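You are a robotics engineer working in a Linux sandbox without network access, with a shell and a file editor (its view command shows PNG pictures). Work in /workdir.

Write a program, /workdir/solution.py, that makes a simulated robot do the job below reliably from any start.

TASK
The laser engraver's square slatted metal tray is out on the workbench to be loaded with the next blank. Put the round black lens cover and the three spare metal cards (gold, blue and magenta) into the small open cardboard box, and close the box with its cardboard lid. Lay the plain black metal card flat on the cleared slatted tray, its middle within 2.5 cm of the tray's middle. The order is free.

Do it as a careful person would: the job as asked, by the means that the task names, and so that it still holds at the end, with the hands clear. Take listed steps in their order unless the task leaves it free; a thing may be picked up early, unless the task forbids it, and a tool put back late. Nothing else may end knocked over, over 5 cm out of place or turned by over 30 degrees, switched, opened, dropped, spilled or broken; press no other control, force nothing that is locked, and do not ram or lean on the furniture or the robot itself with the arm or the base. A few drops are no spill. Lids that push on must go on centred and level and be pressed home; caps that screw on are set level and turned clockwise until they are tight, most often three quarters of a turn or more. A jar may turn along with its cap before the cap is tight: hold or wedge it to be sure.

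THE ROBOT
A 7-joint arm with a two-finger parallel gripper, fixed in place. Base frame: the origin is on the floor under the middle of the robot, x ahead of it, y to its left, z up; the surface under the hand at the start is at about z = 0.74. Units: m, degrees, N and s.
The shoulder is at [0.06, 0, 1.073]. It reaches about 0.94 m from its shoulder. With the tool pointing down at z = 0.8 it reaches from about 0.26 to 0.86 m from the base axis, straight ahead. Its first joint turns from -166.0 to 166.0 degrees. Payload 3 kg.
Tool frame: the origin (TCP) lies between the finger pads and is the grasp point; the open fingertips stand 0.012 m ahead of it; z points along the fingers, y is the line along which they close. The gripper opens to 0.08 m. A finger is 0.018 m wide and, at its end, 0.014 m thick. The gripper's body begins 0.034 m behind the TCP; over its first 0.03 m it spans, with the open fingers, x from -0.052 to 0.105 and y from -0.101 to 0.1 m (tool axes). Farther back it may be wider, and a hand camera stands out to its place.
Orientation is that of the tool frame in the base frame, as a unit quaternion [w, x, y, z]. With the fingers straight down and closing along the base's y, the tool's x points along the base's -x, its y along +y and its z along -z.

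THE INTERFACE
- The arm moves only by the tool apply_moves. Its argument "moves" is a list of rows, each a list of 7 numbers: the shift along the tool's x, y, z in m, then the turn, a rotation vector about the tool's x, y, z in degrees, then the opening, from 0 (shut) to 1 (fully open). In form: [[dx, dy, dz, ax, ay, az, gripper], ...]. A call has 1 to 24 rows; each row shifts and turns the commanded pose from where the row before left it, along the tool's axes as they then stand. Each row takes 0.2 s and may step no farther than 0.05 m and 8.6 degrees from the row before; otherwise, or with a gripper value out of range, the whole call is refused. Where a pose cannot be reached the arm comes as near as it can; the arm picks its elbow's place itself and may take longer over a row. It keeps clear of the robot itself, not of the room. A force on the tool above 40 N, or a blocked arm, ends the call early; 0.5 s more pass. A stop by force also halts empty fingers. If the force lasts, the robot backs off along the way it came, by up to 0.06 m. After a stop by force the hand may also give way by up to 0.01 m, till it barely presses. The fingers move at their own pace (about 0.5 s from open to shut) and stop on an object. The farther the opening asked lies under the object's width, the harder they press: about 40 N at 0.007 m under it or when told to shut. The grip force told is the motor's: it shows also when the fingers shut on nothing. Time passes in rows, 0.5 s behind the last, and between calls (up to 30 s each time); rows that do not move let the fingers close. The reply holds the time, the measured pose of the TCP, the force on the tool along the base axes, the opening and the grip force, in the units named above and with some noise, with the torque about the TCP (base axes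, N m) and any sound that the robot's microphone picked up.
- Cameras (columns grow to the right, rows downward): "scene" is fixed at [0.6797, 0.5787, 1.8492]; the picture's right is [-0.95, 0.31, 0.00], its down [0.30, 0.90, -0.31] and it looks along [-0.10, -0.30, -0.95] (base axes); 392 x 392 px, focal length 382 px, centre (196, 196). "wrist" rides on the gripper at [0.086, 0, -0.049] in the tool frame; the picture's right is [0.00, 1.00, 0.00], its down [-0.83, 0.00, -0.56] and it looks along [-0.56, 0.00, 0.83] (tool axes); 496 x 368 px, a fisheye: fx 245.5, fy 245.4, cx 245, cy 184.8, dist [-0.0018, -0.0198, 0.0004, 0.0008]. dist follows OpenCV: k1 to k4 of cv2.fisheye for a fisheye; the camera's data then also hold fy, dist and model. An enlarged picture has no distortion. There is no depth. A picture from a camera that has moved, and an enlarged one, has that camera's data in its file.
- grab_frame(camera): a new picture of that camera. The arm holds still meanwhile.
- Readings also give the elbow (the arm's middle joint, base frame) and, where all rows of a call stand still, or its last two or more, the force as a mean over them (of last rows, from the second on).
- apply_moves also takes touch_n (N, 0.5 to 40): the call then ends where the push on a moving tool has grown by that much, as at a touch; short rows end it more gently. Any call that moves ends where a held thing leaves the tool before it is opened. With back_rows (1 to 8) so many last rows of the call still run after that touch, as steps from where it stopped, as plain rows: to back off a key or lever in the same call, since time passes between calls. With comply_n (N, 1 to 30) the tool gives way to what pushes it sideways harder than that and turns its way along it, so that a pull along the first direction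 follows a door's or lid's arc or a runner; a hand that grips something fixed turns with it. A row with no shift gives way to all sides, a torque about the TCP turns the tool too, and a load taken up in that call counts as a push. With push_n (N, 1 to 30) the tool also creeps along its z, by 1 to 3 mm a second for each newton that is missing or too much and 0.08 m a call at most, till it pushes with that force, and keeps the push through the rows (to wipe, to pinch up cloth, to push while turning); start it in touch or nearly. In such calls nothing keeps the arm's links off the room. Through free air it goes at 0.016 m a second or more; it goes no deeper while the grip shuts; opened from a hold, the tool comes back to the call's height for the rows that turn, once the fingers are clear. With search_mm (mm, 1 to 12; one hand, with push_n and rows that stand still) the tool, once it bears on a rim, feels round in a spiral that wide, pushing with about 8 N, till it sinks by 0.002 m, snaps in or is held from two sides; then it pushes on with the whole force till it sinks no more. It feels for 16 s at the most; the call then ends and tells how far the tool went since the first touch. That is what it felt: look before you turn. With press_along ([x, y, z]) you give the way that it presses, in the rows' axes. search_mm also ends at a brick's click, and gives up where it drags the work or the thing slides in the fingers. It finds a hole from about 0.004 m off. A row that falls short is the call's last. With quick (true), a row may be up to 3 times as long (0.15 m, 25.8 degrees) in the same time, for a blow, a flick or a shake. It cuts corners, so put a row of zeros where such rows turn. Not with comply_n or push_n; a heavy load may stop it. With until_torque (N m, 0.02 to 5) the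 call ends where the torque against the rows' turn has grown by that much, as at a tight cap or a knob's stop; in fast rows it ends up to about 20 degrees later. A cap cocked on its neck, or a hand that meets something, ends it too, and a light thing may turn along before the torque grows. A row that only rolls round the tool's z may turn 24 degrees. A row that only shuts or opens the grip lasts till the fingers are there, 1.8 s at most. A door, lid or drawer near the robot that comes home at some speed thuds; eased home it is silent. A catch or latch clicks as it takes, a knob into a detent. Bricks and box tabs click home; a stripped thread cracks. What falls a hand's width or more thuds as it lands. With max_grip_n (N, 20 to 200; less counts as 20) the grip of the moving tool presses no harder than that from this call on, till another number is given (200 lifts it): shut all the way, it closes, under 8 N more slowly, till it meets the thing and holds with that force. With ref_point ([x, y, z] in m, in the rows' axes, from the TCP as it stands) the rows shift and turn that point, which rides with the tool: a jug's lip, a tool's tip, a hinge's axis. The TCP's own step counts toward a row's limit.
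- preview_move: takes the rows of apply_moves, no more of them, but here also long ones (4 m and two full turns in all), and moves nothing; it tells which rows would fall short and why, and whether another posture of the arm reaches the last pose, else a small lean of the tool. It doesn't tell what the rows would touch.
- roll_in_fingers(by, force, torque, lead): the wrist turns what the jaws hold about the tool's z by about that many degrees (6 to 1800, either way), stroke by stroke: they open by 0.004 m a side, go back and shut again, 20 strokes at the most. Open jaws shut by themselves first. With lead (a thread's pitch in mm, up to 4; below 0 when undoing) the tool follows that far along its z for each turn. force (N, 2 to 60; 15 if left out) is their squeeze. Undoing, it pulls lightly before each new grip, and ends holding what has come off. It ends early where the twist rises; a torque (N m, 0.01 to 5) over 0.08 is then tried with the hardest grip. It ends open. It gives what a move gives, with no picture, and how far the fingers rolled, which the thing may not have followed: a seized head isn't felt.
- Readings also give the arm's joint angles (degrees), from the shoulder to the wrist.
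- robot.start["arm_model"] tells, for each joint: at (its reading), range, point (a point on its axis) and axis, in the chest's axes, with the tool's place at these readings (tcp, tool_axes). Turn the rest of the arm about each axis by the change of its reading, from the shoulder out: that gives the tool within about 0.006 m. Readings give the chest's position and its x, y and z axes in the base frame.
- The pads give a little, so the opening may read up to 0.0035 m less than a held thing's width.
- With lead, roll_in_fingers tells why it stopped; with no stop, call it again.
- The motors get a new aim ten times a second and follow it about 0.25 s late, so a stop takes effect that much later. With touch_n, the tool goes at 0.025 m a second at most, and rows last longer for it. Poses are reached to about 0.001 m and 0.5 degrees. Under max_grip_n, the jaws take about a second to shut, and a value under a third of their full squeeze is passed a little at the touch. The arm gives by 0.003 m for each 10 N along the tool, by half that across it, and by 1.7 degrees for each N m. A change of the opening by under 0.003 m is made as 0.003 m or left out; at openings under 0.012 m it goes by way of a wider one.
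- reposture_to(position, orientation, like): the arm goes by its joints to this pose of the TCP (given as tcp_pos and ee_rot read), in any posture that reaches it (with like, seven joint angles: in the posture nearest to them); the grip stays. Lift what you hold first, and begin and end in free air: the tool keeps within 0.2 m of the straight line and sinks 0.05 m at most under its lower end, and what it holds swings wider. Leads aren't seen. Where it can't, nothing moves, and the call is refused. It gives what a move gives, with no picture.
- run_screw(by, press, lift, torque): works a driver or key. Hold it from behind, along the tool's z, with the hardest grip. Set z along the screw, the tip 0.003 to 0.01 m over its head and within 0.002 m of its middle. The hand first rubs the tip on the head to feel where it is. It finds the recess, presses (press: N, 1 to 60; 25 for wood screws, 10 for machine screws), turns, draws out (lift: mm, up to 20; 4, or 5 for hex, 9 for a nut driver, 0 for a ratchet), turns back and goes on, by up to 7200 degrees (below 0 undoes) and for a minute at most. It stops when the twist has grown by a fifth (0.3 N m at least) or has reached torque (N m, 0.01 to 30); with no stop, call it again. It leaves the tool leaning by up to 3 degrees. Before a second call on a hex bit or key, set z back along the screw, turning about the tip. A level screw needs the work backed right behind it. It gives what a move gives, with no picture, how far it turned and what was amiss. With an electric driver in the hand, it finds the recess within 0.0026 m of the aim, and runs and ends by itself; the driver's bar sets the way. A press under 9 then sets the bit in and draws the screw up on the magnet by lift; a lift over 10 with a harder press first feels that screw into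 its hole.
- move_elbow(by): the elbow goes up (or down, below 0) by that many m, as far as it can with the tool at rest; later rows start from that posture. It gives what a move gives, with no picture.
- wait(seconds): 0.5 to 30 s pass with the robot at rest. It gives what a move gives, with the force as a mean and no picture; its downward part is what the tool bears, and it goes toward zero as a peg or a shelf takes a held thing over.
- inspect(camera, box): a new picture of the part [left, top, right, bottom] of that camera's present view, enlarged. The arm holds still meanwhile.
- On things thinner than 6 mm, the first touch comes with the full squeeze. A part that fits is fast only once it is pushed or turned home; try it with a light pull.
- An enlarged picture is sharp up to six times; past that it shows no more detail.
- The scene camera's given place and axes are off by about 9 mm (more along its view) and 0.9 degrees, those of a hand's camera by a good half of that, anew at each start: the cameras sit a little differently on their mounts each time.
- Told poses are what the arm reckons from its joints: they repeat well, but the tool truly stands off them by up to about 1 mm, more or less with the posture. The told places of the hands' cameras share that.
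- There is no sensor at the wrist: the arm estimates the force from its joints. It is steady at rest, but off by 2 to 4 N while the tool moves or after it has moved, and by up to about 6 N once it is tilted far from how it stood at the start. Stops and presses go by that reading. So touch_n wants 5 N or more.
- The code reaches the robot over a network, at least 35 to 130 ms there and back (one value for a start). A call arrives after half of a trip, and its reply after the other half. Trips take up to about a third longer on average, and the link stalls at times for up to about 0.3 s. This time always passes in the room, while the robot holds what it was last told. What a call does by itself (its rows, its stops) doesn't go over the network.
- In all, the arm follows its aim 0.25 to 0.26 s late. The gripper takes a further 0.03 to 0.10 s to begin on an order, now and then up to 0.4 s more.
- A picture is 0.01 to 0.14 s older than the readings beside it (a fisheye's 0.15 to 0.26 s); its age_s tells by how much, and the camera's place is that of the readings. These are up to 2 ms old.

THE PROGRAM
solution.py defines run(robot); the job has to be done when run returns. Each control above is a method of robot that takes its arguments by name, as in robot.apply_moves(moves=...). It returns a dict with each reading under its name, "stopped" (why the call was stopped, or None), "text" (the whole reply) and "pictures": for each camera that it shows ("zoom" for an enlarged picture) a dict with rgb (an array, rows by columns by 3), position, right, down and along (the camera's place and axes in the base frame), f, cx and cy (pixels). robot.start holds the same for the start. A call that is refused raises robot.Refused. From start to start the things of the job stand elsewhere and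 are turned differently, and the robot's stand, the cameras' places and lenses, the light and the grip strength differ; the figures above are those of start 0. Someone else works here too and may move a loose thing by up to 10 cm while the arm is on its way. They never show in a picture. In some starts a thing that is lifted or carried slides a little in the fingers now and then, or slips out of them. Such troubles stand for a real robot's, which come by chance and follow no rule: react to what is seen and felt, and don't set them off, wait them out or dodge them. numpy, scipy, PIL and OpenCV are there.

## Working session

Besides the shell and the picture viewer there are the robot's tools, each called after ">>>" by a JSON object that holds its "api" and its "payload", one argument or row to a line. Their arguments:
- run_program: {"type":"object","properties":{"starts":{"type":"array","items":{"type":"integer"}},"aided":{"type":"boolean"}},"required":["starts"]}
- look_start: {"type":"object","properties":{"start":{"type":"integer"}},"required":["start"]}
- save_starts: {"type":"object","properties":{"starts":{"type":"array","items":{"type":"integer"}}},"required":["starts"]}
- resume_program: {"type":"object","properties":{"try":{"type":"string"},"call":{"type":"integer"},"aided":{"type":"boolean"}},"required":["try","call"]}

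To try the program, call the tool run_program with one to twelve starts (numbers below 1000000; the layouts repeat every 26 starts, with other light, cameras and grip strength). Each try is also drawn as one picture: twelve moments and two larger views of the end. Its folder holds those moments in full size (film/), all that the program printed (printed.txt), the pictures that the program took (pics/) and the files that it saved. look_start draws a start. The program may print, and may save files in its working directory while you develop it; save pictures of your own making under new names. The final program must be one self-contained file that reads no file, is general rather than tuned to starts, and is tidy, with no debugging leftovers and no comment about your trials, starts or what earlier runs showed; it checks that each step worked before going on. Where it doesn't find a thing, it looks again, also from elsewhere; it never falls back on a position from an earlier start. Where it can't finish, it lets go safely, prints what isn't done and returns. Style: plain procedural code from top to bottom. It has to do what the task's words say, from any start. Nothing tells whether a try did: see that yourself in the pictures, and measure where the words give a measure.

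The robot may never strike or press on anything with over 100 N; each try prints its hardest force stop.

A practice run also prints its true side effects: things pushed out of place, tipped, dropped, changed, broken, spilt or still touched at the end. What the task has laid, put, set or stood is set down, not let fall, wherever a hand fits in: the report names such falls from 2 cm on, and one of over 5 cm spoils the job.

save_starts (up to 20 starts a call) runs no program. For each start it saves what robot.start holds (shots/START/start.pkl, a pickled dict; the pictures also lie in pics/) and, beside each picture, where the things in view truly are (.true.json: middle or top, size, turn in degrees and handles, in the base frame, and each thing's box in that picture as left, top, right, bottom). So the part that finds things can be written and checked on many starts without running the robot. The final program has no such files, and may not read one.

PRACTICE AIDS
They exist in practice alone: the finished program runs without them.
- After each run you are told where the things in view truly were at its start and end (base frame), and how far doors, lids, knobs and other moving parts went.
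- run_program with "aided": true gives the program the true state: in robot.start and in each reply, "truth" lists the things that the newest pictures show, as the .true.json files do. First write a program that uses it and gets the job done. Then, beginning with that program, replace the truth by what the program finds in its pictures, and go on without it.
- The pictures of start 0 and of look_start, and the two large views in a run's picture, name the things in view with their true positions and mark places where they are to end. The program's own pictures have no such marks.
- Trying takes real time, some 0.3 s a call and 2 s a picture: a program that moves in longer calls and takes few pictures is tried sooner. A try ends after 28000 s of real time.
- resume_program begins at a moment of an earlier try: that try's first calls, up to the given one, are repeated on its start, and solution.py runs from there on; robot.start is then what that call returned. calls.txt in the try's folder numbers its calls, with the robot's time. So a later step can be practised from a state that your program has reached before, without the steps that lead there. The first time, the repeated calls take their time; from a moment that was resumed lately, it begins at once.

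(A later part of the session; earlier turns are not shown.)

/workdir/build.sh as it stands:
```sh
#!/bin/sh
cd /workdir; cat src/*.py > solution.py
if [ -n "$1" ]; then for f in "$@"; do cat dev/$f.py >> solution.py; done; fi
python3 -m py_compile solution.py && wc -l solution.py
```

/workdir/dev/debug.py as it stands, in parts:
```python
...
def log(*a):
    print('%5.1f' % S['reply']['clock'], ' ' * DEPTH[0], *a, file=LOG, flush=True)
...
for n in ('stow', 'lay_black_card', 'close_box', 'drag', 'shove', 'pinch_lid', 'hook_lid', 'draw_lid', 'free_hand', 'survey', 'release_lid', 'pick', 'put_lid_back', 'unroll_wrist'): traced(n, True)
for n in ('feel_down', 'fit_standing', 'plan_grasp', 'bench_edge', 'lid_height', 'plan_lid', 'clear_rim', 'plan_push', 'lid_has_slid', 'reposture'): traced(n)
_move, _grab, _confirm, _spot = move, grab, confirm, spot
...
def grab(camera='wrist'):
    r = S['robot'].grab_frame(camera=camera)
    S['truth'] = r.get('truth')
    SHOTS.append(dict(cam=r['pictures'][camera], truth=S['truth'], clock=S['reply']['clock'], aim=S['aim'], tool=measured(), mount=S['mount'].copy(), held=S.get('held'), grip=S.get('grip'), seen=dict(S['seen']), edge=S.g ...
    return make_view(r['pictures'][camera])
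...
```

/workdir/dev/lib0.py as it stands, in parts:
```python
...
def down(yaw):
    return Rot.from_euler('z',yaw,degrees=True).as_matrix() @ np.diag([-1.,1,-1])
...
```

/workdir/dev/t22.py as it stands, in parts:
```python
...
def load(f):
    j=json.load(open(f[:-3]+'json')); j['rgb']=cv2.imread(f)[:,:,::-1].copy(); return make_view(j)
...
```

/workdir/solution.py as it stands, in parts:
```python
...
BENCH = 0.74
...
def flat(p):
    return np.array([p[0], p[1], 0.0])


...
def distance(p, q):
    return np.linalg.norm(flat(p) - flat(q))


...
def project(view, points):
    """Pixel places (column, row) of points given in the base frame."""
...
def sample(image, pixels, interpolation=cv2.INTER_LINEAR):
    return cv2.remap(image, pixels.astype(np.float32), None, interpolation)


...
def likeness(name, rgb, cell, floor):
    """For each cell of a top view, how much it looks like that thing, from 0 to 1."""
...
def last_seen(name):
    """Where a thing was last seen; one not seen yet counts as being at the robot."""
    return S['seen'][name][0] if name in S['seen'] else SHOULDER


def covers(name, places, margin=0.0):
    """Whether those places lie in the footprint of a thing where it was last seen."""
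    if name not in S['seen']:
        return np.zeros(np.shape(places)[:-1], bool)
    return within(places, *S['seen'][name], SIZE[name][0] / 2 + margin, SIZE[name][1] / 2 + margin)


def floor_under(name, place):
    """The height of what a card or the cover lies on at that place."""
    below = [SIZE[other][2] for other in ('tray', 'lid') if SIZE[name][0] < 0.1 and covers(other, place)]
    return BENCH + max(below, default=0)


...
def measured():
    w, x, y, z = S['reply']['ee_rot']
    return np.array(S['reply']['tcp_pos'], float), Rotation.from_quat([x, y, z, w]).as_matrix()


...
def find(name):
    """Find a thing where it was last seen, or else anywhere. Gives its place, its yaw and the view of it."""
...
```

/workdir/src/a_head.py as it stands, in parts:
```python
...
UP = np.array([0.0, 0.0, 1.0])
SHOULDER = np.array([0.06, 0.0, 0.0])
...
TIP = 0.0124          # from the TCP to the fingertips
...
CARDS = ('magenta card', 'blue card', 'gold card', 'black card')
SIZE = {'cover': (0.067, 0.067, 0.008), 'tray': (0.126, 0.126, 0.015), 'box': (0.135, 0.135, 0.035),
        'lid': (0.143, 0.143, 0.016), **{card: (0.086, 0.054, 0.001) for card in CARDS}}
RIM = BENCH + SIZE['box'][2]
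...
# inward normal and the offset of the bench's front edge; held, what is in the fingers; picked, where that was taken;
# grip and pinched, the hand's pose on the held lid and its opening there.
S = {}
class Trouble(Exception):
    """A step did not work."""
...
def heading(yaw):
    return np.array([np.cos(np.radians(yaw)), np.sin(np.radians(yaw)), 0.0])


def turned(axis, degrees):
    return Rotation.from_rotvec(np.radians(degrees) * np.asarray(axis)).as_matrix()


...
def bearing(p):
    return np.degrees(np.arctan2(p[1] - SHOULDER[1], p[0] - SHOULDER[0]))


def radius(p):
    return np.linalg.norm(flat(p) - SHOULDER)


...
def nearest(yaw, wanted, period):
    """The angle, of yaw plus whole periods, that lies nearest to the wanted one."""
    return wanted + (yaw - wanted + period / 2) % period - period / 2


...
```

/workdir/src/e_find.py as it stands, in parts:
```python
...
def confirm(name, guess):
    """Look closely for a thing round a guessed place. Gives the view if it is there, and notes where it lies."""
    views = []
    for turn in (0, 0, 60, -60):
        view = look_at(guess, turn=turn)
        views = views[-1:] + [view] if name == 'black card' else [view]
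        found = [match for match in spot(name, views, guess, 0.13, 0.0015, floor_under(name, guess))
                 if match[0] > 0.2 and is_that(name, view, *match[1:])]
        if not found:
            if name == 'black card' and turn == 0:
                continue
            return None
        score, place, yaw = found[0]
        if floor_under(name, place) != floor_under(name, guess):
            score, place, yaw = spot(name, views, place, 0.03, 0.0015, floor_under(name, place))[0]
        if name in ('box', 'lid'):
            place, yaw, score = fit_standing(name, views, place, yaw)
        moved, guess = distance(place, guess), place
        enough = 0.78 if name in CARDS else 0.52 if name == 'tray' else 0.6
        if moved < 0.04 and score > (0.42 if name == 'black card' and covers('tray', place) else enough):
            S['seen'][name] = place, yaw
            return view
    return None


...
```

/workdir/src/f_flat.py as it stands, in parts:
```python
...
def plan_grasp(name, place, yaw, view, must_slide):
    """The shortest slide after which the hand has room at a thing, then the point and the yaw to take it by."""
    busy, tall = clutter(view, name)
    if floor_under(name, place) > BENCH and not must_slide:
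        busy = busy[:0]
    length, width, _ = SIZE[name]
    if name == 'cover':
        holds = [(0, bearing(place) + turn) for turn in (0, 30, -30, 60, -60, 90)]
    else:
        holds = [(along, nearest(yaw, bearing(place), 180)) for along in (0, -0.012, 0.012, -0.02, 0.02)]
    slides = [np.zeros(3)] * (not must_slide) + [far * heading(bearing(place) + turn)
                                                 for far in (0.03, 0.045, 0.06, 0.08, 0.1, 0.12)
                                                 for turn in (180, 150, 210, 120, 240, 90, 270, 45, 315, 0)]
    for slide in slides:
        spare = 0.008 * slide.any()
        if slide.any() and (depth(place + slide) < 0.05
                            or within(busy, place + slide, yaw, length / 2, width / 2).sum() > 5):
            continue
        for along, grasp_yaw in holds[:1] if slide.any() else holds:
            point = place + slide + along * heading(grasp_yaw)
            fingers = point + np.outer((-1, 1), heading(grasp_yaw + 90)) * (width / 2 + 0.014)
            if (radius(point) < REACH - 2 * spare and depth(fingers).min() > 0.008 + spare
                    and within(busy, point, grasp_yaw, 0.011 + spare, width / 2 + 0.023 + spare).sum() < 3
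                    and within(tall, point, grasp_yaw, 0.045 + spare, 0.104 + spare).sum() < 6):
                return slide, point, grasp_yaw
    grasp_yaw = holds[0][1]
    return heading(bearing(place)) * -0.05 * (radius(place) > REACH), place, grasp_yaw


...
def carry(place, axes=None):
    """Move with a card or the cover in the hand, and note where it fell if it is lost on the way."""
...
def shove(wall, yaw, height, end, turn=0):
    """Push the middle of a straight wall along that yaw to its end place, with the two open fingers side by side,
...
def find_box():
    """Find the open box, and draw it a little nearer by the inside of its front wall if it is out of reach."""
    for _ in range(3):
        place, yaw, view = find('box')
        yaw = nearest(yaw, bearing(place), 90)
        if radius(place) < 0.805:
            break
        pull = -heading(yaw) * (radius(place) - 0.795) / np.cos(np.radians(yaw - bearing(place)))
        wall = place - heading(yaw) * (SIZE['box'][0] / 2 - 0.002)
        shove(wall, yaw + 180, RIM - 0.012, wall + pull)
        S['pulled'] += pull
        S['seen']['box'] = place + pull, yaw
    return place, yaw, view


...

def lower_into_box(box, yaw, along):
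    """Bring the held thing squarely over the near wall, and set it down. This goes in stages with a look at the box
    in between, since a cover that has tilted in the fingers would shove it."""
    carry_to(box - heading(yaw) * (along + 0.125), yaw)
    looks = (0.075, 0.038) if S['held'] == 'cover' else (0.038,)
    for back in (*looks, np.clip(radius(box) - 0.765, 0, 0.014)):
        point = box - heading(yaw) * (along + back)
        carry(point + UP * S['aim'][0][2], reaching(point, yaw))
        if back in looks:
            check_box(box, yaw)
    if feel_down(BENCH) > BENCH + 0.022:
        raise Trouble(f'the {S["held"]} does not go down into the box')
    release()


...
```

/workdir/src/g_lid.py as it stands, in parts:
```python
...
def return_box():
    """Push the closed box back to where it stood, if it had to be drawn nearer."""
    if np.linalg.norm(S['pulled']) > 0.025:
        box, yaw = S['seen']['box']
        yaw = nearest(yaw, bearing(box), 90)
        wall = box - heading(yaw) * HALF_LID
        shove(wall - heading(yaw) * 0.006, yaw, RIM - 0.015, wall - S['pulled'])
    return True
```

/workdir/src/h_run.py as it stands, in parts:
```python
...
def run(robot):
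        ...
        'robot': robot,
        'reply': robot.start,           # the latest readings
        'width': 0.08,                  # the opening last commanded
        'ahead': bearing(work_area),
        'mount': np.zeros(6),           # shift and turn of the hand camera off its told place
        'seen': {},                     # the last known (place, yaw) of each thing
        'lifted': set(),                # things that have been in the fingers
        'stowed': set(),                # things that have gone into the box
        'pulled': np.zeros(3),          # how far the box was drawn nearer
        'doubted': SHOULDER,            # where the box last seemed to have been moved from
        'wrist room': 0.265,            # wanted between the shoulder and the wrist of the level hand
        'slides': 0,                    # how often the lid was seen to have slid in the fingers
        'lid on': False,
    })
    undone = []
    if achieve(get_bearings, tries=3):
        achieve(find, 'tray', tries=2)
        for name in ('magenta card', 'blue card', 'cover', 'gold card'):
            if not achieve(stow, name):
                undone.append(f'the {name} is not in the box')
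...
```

```bash
cd /workdir && cat > dev/t31.py <<'EOF'
import sys,glob,pickle,numpy as np,cv2
sys.path.insert(0,'dev'); import data
G=data.lib(); S=G['S']
rows=[]
for d in sorted(glob.glob('runs/03[2-8]_*')):
    try: shots=pickle.load(open(d+'/shots.pkl','rb'))
    except Exception: continue
    for s in shots:
        h=s.get('held')
        if h and h!='lid' and s['truth'] and s['cam'].get('model')=='fisheye':
            S['mount']=s['mount']; view=G['make_view'](s['cam'])
            p,R=s['tool']
            T=[t for t in s['truth'] if ('cover' if h=='cover' else 'metal card') in t['name']]
            t=min(T,key=lambda t:np.linalg.norm(np.array(t['centre'])-p))
            off=(np.array(t['centre'])-p)@R
            cell=0.001
            x,y=np.meshgrid(np.arange(-0.1,0.08,cell),np.arange(-0.01,0.011,cell))
            pts=p+np.dstack([x,y,np.full_like(x,G['TIP']-G['SIZE'][h][2])])@R.T
            rgb=G['sample'](view['rgb'],G['project'](view,pts))
            L=G['likeness'](h,rgb,cell,G['RIM'])
            rows.append((h,np.median((L>0.5).sum(1)),d,s['clock'],t.get('tilt'),np.round(off*1000,1),rgb,L))
for h in ('cover','magenta card','blue card','gold card'):
    r=[q for q in rows if q[0]==h]
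    print(h,len(r),np.percentile([q[1] for q in r],[0,1,5,25,50,75,95,99,100]))
    r.sort(key=lambda q:q[1])
    for q in r[:3]+r[-3:]: print('  ',*q[1:6])
EOF
python3 dev/t31.py; grep -n -B14 -A12 "113\.[5-7]" runs/036_start1073/log.txt | cut -c1-170 | head -60
```

```text
cover 146 [ 46.    46.    52.    55.    57.    62.75  86.   104.   104.  ]
   46.0 runs/033_start1043 121.9 1 [2.2 0.5 8.4]
   46.0 runs/038_start1087 124.0 1 [1.1 0.1 8.9]
   46.0 runs/038_start1087 125.3 1 [ 1.  -0.2  8.7]
   104.0 runs/032_start18 134.5 0 [1.  0.8 8.5]
   104.0 runs/036_start1068 150.4 1 [ 0.3 -0.1  8. ]
   104.0 runs/036_start1072 161.8 1 [ 2.7 -0.1  8.1]
magenta card 98 [82.   82.   82.   83.   84.   84.   85.15 87.   87.  ]
   82.0 runs/034_start1059 109.9 1 [-19.9   0.5  12.7]
   82.0 runs/037_start1080 54.4 1 [ 0.8  0.  12.2]
   82.0 runs/037_start1080 224.3 1 [ 1.4  0.3 12.5]
   86.0 runs/037_start1078 64.9 1 [18.5  0.7 10.6]
   87.0 runs/036_start1070 51.3 6 [21.   0.3 12.6]
   87.0 runs/037_start1078 66.2 1 [18.1  0.1 10.2]
blue card 98 [ 2.   79.6  82.   83.   84.   84.   85.15 86.03 87.  ]
   2.0 runs/036_start1073 113.6 38 [-6.3 -0.3 23.1]
   82.0 runs/032_start16 103.6 1 [ 0.9  0.4 12.3]
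   82.0 runs/033_start1043 89.1 1 [ 1.2 -0.4 11.8]
   86.0 runs/037_start1078 122.6 1 [ 0.1  0.8 11.2]
   86.0 runs/038_start1089 144.3 1 [-0.1  1.1 11.1]
   87.0 runs/032_start10 129.7 1 [-2.2  0.6 11.6]
gold card 103 [ 85.  85.  85.  88.  91.  95. 103. 106. 107.]
   85.0 runs/037_start1074 232.2 2 [ 0.4  0.  12.1]
   85.0 runs/037_start1080 901.4 1 [ 0.3  0.4 12.7]
   85.0 runs/037_start1080 993.9 1 [-0.3  0.8 12.6]
   106.0 runs/037_start1075 168.5 1 [-1.5  0.4 11.5]
   106.0 runs/037_start1081 897.2 1 [-0.5  0.4 12.2]
   107.0 runs/037_start1081 1207.8 1 [-0.4  0.3 12.5]
32- 71.5   fit_standing [box [V] (575,-573,0) 22] -> [(576,-579,0) 22.78 1]
33- 71.5   ERR box (0,-0) -0.2
34- 71.5   spot blue card [2.08e-17 (575,-555,0) 42] 0.00
35- 71.5   pick [blue card]
36- 74.7    spot blue card [0.9601 (253,-615,0) 80] 0.00
37- 74.7    ERR blue card (1,-1) 0.0
38- 74.7    plan_grasp [blue card (253,-615,0) 80 V] -> [(17,78,0) (270,-537,0) -100]
39- 74.7    drag [(253,-615,0) 0.741 (17,78,0)]
40- 82.2     feel_down [0.737] -> 0.7401
41- 93.7    spot blue card [0.955 (269,-552,0) 80] 0.00
42- 93.7    ERR blue card (-0,-1) 0.0
43- 93.7    plan_grasp [blue card (269,-552,0) 80 V] -> [(0,0,0) (271,-540,0) -100]
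44-101.8    feel_down [0.736] -> 0.7399
45-105.5    grip 0.0533 9.0
46:113.6   fit_standing [box [V] (576,-579,0) -67.22] -> [(577,-579,0) -67.16 1]
47-116.3    STOP stopped in row 9: the held thing left the tool; the commanded pose is now the measured one (568,-557,761)
48-118.2   feel_down [0.74] -> 0.745
49-121.8  free_hand []
50-121.8  stow [blue card]
51-124.3   spot box [0.6769 (575,-573,0) 22] 0.28
52-124.3   fit_standing [box [V] (575,-573,0) 22] -> [(576,-579,0) 22.83 1]
53-124.3   ERR box (0,-0) -0.2
54-124.3   spot blue card [0.9351 (569,-569,0) 114] 0.00
55-124.3  free_hand []
56-124.3  stow [cover]
57-126.2   spot box [0.6771 (575,-573,0) 22] 0.28
58-126.2   fit_standing [box [V] (575,-573,0) 22] -> [(577,-579,0) 22.81 1]
```

```bash
cd /workdir && cp -r src /tmp/src_039 && cp solution.py /tmp/solution_039.py && python3 - <<'EOF'
import sys
sys.path.insert(0,'dev'); from ed import sub
sub('f_flat.py','''    """Find the open box, and draw it a little nearer by the inside of its front wall if it is out of reach."""
    for _ in range(3):
        place, yaw, view = find('box')
        yaw = nearest(yaw, bearing(place), 90)
        if radius(place) < 0.805:
            break
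        pull = -heading(yaw) * (radius(place) - 0.795) / np.cos(np.radians(yaw - bearing(place)))
        wall = place - heading(yaw) * (SIZE['box'][0] / 2 - 0.002)
        shove(wall, yaw + 180, RIM - 0.012, wall + pull)
        S['pulled'] += pull
        S['seen']['box'] = place + pull, yaw
''','''    """Find the open box. Draw it nearer by the inside of its front wall if it is out of reach, or if the thing last
    brought to it has shoved it away."""
    for _ in range(3):
        place, yaw, view = find('box')
        yaw = nearest(yaw, bearing(place), 90)
        ahead, aside, _ = (place - S.pop('approached', place)) @ turned(UP, yaw)
        if 0.01 < ahead < 0.11 and abs(aside) < 0.02:
            S['shifted'] += heading(yaw) * ahead
        shoved = S['shifted'] @ heading(yaw)
        if radius(place) < 0.805 and shoved < 0.015:
            break
        pull = -heading(yaw) * max(shoved, (radius(place) - 0.795) / np.cos(np.radians(yaw - bearing(place))))
        wall = place - heading(yaw) * (SIZE['box'][0] / 2 - 0.002)
        shove(wall, yaw + 180, RIM - 0.012, wall + pull)
        S['shifted'] += pull
        S['seen']['box'], S['doubted'] = (place + pull, yaw), SHOULDER
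''')
sub('f_flat.py','''def lower_into_box(box, yaw, along):
    """Bring the held thing squarely over the near wall, and set it down. This goes in stages with a look at the box
    in between, since a cover that has tilted in the fingers would shove it."""
    carry_to(box - heading(yaw) * (along + 0.125), yaw)
''','''def card_has_tilted():
    """Whether the held card no longer lies level, going by how long it looks along the middle of the hand."""
    cell, view, (place, axes) = 0.001, grab(), measured()
    x, y = np.meshgrid(np.arange(-0.1, 0.08, cell), np.arange(-0.01, 0.011, cell))
    rgb = sample(view['rgb'], project(view, place + np.dstack([x, y, np.full_like(x, TIP - 0.001)]) @ axes.T))
    return not 0.068 < cell * np.median(np.sum(likeness(S['held'], rgb, cell, RIM) > 0.5, 1)) < 0.115


def lower_into_box(box, yaw, along):
    """Bring the held thing squarely over the near wall, and set it down. This goes in stages with a look in between,
    since a thing that has tilted in the fingers would shove the box."""
    carry_to(box - heading(yaw) * (along + 0.125), yaw)
    if S['held'] in CARDS and S['tilts'] < 3 and card_has_tilted():
        S['tilts'] += 1
        del S['picked']
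        raise Trouble(f'the {S["held"]} has tilted in the fingers')
    S['approached'] = box
''')
sub('g_lid.py',"if np.linalg.norm(S['pulled']) > 0.025:","if np.linalg.norm(S['shifted']) > 0.025:")
sub('g_lid.py',"wall - S['pulled'])","wall - S['shifted'])")
sub('h_run.py',"        'pulled': np.zeros(3),          # how far the box was drawn nearer\n","        'shifted': np.zeros(3),         # how far the robot has moved the box\n")
sub('h_run.py',"        'slides': 0, ","        'tilts': 0,                     # how often a card was seen to have tilted in the fingers\n        'slides': 0, ")
sub('a_head.py','''# grip and pinched, the hand's pose on the held lid and its opening there.''','''# approached, where the box stood when a thing was brought to it; grip and pinched, the hand's pose on the held lid and
# its opening there.''')
EOF
grep -n "pulled" src/*.py; sed -i "s/'lid_has_slid', 'reposture')/'lid_has_slid', 'reposture', 'card_has_tilted')/" dev/debug.py
cat > dev/force_shove.py <<'EOF'


_carry_to, _tilted = carry_to, card_has_tilted
ONCE = set()
def carry_to(point, yaw, over=RIM):
    _carry_to(point, yaw, over)
    if S['held'] == 'blue card' and 'shove' not in ONCE:
        ONCE.add('shove'); carry(S['aim'][0] - UP * 0.02); log('FORCED LOW')
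def card_has_tilted():
    r = _tilted()
    if S['held'] == 'gold card' and 'tilt' not in ONCE:
        ONCE.add('tilt'); log('FORCED TILT'); return True
    return r
EOF
./build.sh debug; cat dev/force_shove.py >> solution.py; python3 -c "import ast;ast.parse(open('solution.py').read())"; awk 'length>120' src/*.py
```

```text
1208 solution.py
```

>>> {"api": "run_program", "payload": {
  "starts": [2024,2018,2019,2009,2011,2006],
  "aided": true
}}

```text
start 2024: the program ran to its end; ended at 423 s after 315 calls; force stops 0; side effects: none; picture: runs/041_start2024/film.png
truly, at the start (base frame, m): black lens cover middle [0.304, 0.516, 0.759], turned -45.0 degrees; small mailing box middle [0.561, 0.512, 0.757], turned -150.0 degrees; metal card middle [0.179, 0.785, 0.74], turned 146.0 degrees; metal card middle [0.395, 0.405, 0.74], turned -72.0 degrees; metal card middle [0.474, 0.367, 0.74], turned -30.0 degrees; mailing box lid middle [0.601, 0.228, 0.748], turned 103.0 degrees; metal card middle [0.187, 0.596, 0.74], turned -45.0 degrees; slatted laser bed top [0.304, 0.516, 0.755], turned -44.0 degrees; slatted aluminium tray middle [0.304, 0.516, 0.747], turned -45.0 degrees
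truly, at the end (base frame, m): small mailing box middle [0.563, 0.507, 0.757], turned -149.0 degrees; mailing box lid middle [0.563, 0.507, 0.771], turned 121.0 degrees; metal card middle [0.301, 0.512, 0.755], turned -46.0 degrees; slatted laser bed top [0.303, 0.517, 0.755], turned -44.0 degrees; slatted aluminium tray middle [0.303, 0.517, 0.747], turned -45.0 degrees
truly, parts that move: amber laser shield slides from 0 (shut) to 165 (open) mm: 165 at the start, 165 to 165 on the way, 165 at the end
Trying again: the box is not where it was
Trying again: the arm stopped in row 4: the held thing left the tool; the commanded pose is now the measured one
Trying again: the gold card has tilted in the fingers
Done.

start 2018: the program ran to its end; ended at 538 s after 381 calls; force stops 0; side effects: none; picture: runs/041_start2018/film.png
truly, at the start (base frame, m): black lens cover middle [0.375, 0.587, 0.759], turned -45.0 degrees; small mailing box middle [0.679, 0.58, 0.757], turned -68.0 degrees; metal card middle [0.131, 0.706, 0.74], turned 25.0 degrees; metal card middle [0.475, 0.385, 0.74], turned 121.0 degrees; metal card middle [0.569, 0.335, 0.74], turned -40.0 degrees; mailing box lid middle [0.742, 0.389, 0.748], turned -45.0 degrees; metal card middle [0.295, 0.83, 0.74], turned -45.0 degrees; slatted laser bed top [0.375, 0.587, 0.755], turned -44.0 degrees
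truly, at the end (base frame, m): small mailing box middle [0.667, 0.584, 0.757], turned -68.0 degrees; mailing box lid middle [0.667, 0.585, 0.771], turned 22.0 degrees; metal card middle [0.374, 0.58, 0.755], turned -46.0 degrees; slatted laser bed top [0.374, 0.587, 0.755], turned -44.0 degrees; slatted aluminium tray middle [0.374, 0.587, 0.747], turned -45.0 degrees
truly, parts that move: amber laser shield slides from 0 (shut) to 165 (open) mm: 165 at the start, 165 to 165 on the way, 165 at the end
Trying again: the box is not where it was
Trying again: the gold card has tilted in the fingers
Done.

start 2019: the program ran to its end; ended at 694 s after 493 calls; force stops 0; side effects: none; picture: runs/041_start2019/film.png
truly, at the start (base frame, m): black lens cover middle [0.41, 0.552, 0.759], turned -45.0 degrees; small mailing box middle [0.803, 0.389, 0.757], turned 39.0 degrees; metal card middle [0.063, 0.776, 0.74], turned 123.0 degrees; metal card middle [0.465, 0.451, 0.74], turned -35.0 degrees; metal card middle [0.6, 0.323, 0.74], turned 108.0 degrees; mailing box lid middle [0.68, 0.203, 0.748], turned 139.0 degrees; metal card middle [0.33, 0.629, 0.74], turned -45.0 degrees; slatted laser bed top [0.41, 0.552, 0.755], turned -44.0 degrees
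truly, at the end (base frame, m): black lens cover middle [0.755, 0.352, 0.75], turned -64.0 degrees; small mailing box middle [0.767, 0.362, 0.757], turned 39.0 degrees; metal card middle [0.615, 0.258, 0.756], turned 129.0 degrees; metal card middle [0.757, 0.354, 0.745], turned 129.0 degrees; mailing box lid middle [0.625, 0.179, 0.748], turned 140.0 degrees; metal card middle [0.409, 0.547, 0.755], turned -44.0 degrees; slatted laser bed top [0.411, 0.551, 0.755], turned -44.0 degrees; slatted aluminium tray middle [0.411, 0.551, 0.747], turned -45.0 degrees
truly, parts that move: amber laser shield slides from 0 (shut) to 165 (open) mm: 165 at the start, 165 to 165 on the way, 165 at the end
Trying again: the box is not where it was
Trying again: the gold card has tilted in the fingers
Trying again: the gold card is not to be seen
Trying again: the gold card is not to be seen
Trying again: the gold card is not to be seen
Trying again: the gold card is not to be seen
Trying again: the gold card is not to be seen
Trying again: the gold card is not to be seen
Trying again: the gold card is not to be seen
Trying again: the gold card is not to be seen
Trying again: the gold card is not to be seen
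Not done: the gold card is not in the box; the box is not closed

start 2009: the program ran to its end; ended at 516 s after 362 calls; force stops 0; side effects: none; picture: runs/041_start2009/film.png
truly, at the start (base frame, m): black lens cover middle [0.587, -0.304, 0.759], turned -135.0 degrees; small mailing box middle [0.576, -0.579, 0.757], turned -67.0 degrees; metal card middle [0.929, -0.017, 0.74], turned 112.0 degrees; metal card middle [0.426, -0.412, 0.74], turned -167.0 degrees; metal card middle [0.252, -0.614, 0.74], turned 170.0 degrees; mailing box lid middle [0.385, -0.704, 0.748], turned -113.0 degrees; metal card middle [0.807, -0.19, 0.74], turned -135.0 degrees; slatted laser bed top [0.587, -0.304, 0.755], turned -134.0 degrees
truly, at the end (base frame, m): small mailing box middle [0.579, -0.576, 0.757], turned -67.0 degrees; mailing box lid middle [0.579, -0.575, 0.771], turned -67.0 degrees; metal card middle [0.58, -0.304, 0.755], turned -136.0 degrees; slatted laser bed top [0.586, -0.306, 0.755], turned -134.0 degrees; slatted aluminium tray middle [0.586, -0.306, 0.747], turned -135.0 degrees
truly, parts that move: amber laser shield slides from 0 (shut) to 165 (open) mm: 165 at the start, 165 to 165 on the way, 165 at the end; laser stop button slides from 0 (shut) to 5 (open) mm: 0 at the start, 0 to 0 on the way, 0 at the end
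Trying again: the arm stopped in row 3: the held thing left the tool; the commanded pose is now the measured one
Trying again: the arm stopped in row 3: the held thing left the tool; the commanded pose is now the measured one
Trying again: the box is not where it was
Trying again: the gold card has tilted in the fingers
Done.

start 2011: the program ran to its end; ended at 465 s after 311 calls; force stops 0; side effects: none; picture: runs/041_start2011/film.png
truly, at the start (base frame, m): black lens cover middle [0.339, 0.339, 0.759], turned -45.0 degrees; small mailing box middle [0.701, 0.38, 0.757], turned -30.0 degrees; metal card middle [0.086, 0.571, 0.74], turned -5.0 degrees; metal card middle [0.495, 0.214, 0.74], turned 155.0 degrees; metal card middle [0.462, 0.095, 0.74], turned -153.0 degrees; mailing box lid middle [0.668, 0.046, 0.748], turned -111.0 degrees; metal card middle [0.256, 0.447, 0.74], turned -45.0 degrees; slatted laser bed top [0.339, 0.339, 0.755], turned -44.0 degrees; slatted aluminium tray middle [0.339, 0.339, 0.747], turned -45.0 degrees; grey spacer middle [0.462, 0.51, 0.748], turned -45.0 degrees
truly, at the end (base frame, m): small mailing box middle [0.704, 0.383, 0.757], turned -30.0 degrees; mailing box lid middle [0.704, 0.384, 0.771], turned -120.0 degrees; metal card middle [0.336, 0.335, 0.755], turned -44.0 degrees; slatted laser bed top [0.339, 0.34, 0.755], turned -44.0 degrees; slatted aluminium tray middle [0.339, 0.34, 0.747], turned -45.0 degrees; grey spacer middle [0.462, 0.51, 0.748], turned -45.0 degrees; grey spacer middle [0.504, 0.552, 0.748], turned -45.0 degrees
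truly, parts that move: amber laser shield slides from 0 (shut) to 165 (open) mm: 165 at the start, 165 to 165 on the way, 165 at the end; laser stop button slides from 0 (shut) to 5 (open) mm: 0 at the start, 0 to 0 on the way, 0 at the end; material dial turns from -50 (shut) to 50 (open) degrees: -50 at the start, -50 to -50 on the way, -50 at the end
Trying again: the arm stopped in row 4: the held thing left the tool; the commanded pose is now the measured one
Trying again: the gold card has tilted in the fingers
Done.

start 2006: the program ran to its end; ended at 433 s after 307 calls; force stops 0; side effects: none; picture: runs/041_start2006/film.png
truly, at the start (base frame, m): black lens cover middle [0.63, 0.15, 0.759], turned -90.0 degrees; small mailing box middle [0.849, -0.058, 0.757], turned 167.0 degrees; metal card middle [0.74, 0.465, 0.74], turned -167.0 degrees; metal card middle [0.62, 0.033, 0.74], turned -102.0 degrees; metal card middle [0.652, -0.134, 0.74], turned -95.0 degrees; mailing box lid middle [0.71, -0.28, 0.748], turned -33.0 degrees; metal card middle [0.594, 0.369, 0.74], turned -90.0 degrees; slatted laser bed top [0.63, 0.15, 0.755], turned -89.0 degrees; slatted aluminium tray middle [0.63, 0.15, 0.747], turned -90.0 degrees
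truly, at the end (base frame, m): small mailing box middle [0.847, -0.063, 0.757], turned 168.0 degrees; mailing box lid middle [0.847, -0.064, 0.771], turned -12.0 degrees; metal card middle [0.627, 0.153, 0.755], turned -90.0 degrees; slatted laser bed top [0.63, 0.15, 0.755], turned -89.0 degrees; slatted aluminium tray middle [0.63, 0.15, 0.747], turned -90.0 degrees
truly, parts that move: amber laser shield slides from 0 (shut) to 165 (open) mm: 165 at the start, 165 to 165 on the way, 165 at the end; laser stop button slides from 0 (shut) to 5 (open) mm: 0 at the start, 0 to 0 on the way, 0 at the end; material dial turns from -50 (shut) to 50 (open) degrees: -50 at the start, -50 to -50 on the way, -50 at the end
Trying again: the box is not where it was
Trying again: the gold card has tilted in the fingers
Done.
```

```bash
cd /workdir && grep -n -A48 "FORCED TILT" runs/041_start2019/log.txt | cut -c1-150; grep -n "ERR lid\|FORCED" runs/041_start2019/log.txt; grep -h "card_has_tilted" runs/041_*/log.txt | awk '{print $NF}' | sort | uniq -c; cat dev/v1.py
```

```text
122:252.7   FORCED TILT
123-252.7  stow RAISED Trouble('the gold card has tilted in the fingers')
124-252.7  free_hand []
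125-256.4   feel_down [0.736] -> 0.756
126-259.9  stow [gold card]
127-262.3   spot box [0.6944 (765,358,0) 40] 0.28
128-262.3   fit_standing [box [V] (765,358,0) 40] -> [(768,363,0) 39.1 1]
129-262.3   ERR box (1,1) 0.1
130-262.3   clear_rim [gold card (768,363,0) 39.1 V] -> False
131-262.3   spot gold card [0.09488 (782,411,0) 158] 0.03
132-262.3   pick [gold card]
133-264.6    spot gold card [0.8169 (669,282,0) 40] 0.12
134-264.6    ERR gold card (0,0) 1.0
135-264.6    plan_grasp [gold card (669,282,0) 40 V] -> [(-54,-25,0) (615,257,0) 40]
136-264.6    drag [(669,282,0) 0.757 (-54,-25,0)]
137-272.4     feel_down [0.753] -> 0.757
138-282.6    spot gold card [0.6872 (627,263,0) 40] 0.09
139-284.4    spot gold card [0.692 (622,262,0) 40] 0.12
140-287.6    spot gold card [0.7019 (616,266,0) 40] 0.21
141-292.9    spot gold card [0.6455 (625,253,0) 40] 0.04
142-292.9    confirm FAILED gold card (615,257,0)
143-292.9    survey []
144-306.7    spot gold card [0.6884 (625,262,0) 40] 0.10
145-308.5    spot gold card [0.687 (625,262,0) 40] 0.12
146-311.6    spot gold card [0.702 (615,267,0) 40] 0.20
147-317.0    spot gold card [0.644 (625,253,0) 38] 0.04
148-317.0    confirm FAILED gold card (619,262,0)
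149-317.0   pick RAISED Missing('the gold card is not to be seen')
150-317.0  stow RAISED Missing('the gold card is not to be seen')
151-317.0  free_hand []
152-317.0  stow [gold card]
153-320.1   spot box [0.6988 (764,359,0) 40] 0.28
154-320.1   fit_standing [box [V] (764,359,0) 40] -> [(768,363,0) 39.04 1]
155-320.1   ERR box (1,1) 0.0
156-320.1   clear_rim [gold card (768,363,0) 39.04 V] -> False
157-320.1   spot gold card [0.1322 (786,409,0) 160] 0.04
158-320.1   pick [gold card]
159-322.9    spot gold card [0.6936 (627,262,0) 40] 0.10
160-324.6    spot gold card [0.6947 (625,263,0) 40] 0.08
161-327.8    spot gold card [0.7043 (618,269,0) 40] 0.20
162-333.1    spot gold card [0.6427 (625,253,0) 38] 0.07
163-333.1    confirm FAILED gold card (615,257,0)
164-333.1    survey []
165-348.1    spot gold card [0.6936 (625,262,0) 40] 0.10
166-349.9    spot gold card [0.6934 (624,261,0) 40] 0.10
167-353.0    spot gold card [0.7043 (616,268,0) 40] 0.16
168-358.4    spot gold card [0.6415 (625,253,0) 38] 0.05
169-358.4    confirm FAILED gold card (619,262,0)
170-358.4   pick RAISED Missing('the gold card is not to be seen')
52:119.1   FORCED LOW
122:252.7   FORCED TILT
     29 False
import sys,pickle; sys.path.insert(0,'dev')
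from data import *
G=lib(); SH=pickle.load(open(sys.argv[1]+'/shots.pkl','rb'))
ts=[float(a) for a in sys.argv[2:]]
ims=[]
for t in ts:
    s=min([s for s in SH if s['cam']['rgb'].shape[1]==496],key=lambda s:abs(s['clock']-t)); ims.append(s['cam']['rgb'])
tile(ims,min(3,len(ims)))
```

View /workdir/runs/041_start2019/film.png

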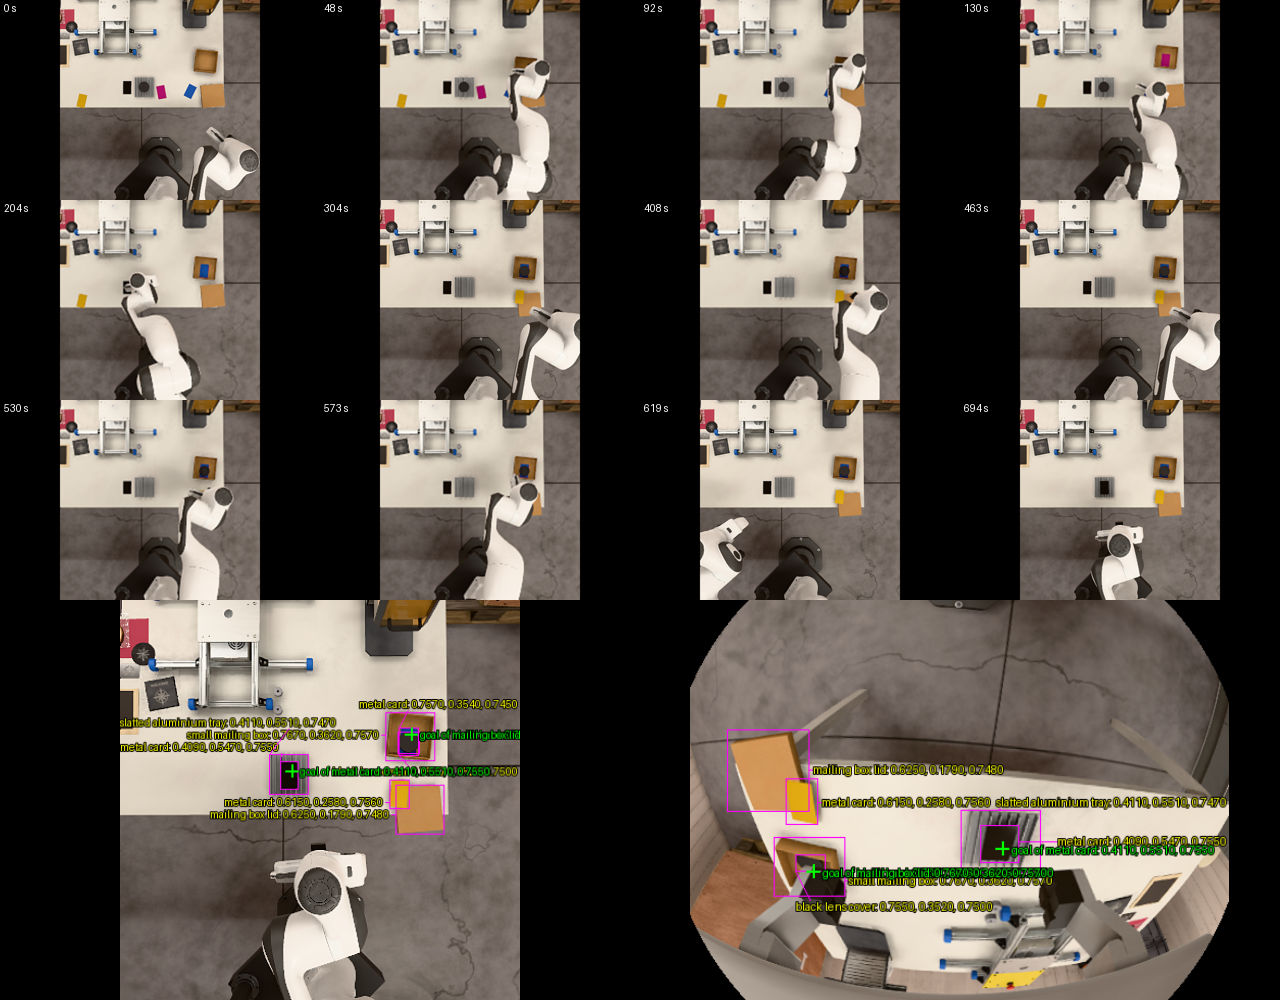

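```bash
cd /workdir && python3 - <<'EOF'
import sys
sys.path.insert(0,'dev'); from ed import sub
sub('f_flat.py','''    if floor_under(name, place) > BENCH and not must_slide:
        busy = busy[:0]
''','''    if floor_under(name, place) > BENCH and not must_slide:
        busy = busy[:0]
    if covers('lid', place):    # a slide would take the lid along
        tall = tall[:0]
''')
sub('e_find.py','''        if moved < 0.04 and score > (0.42 if name == 'black card' and covers('tray', place) else enough):
''','''        if name == 'black card' and covers('tray', place):
            enough = 0.42
        elif name in S['lifted'] and turn < 0 and distance(place, last_seen(name)) < 0.08:
            enough = 0.6        # what has slipped may lie aslant
        if moved < 0.04 and score > enough:
''')
EOF
cat > dev/force_lid.py <<'EOF'


_tilted = card_has_tilted
ONCE = set()
def card_has_tilted():
    r = _tilted()
    name = S['held']
    if name not in ONCE and name in ('blue card', 'gold card'):
        ONCE.add(name)
        lid, yaw = S['seen']['lid']
        rng = np.random.default_rng(int(abs(lid[0]) * 1e4) + len(ONCE))
        way = flat(S['aim'][0]) - lid
        far = rng.uniform(0.04, 0.11)
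        carry(lid + way / np.linalg.norm(way) * far + UP * S['aim'][0][2])
        log('FORCED ON LID', far); return True
    return r
EOF
./build.sh debug; cat dev/force_lid.py >> solution.py
```

```text
1214 solution.py
```

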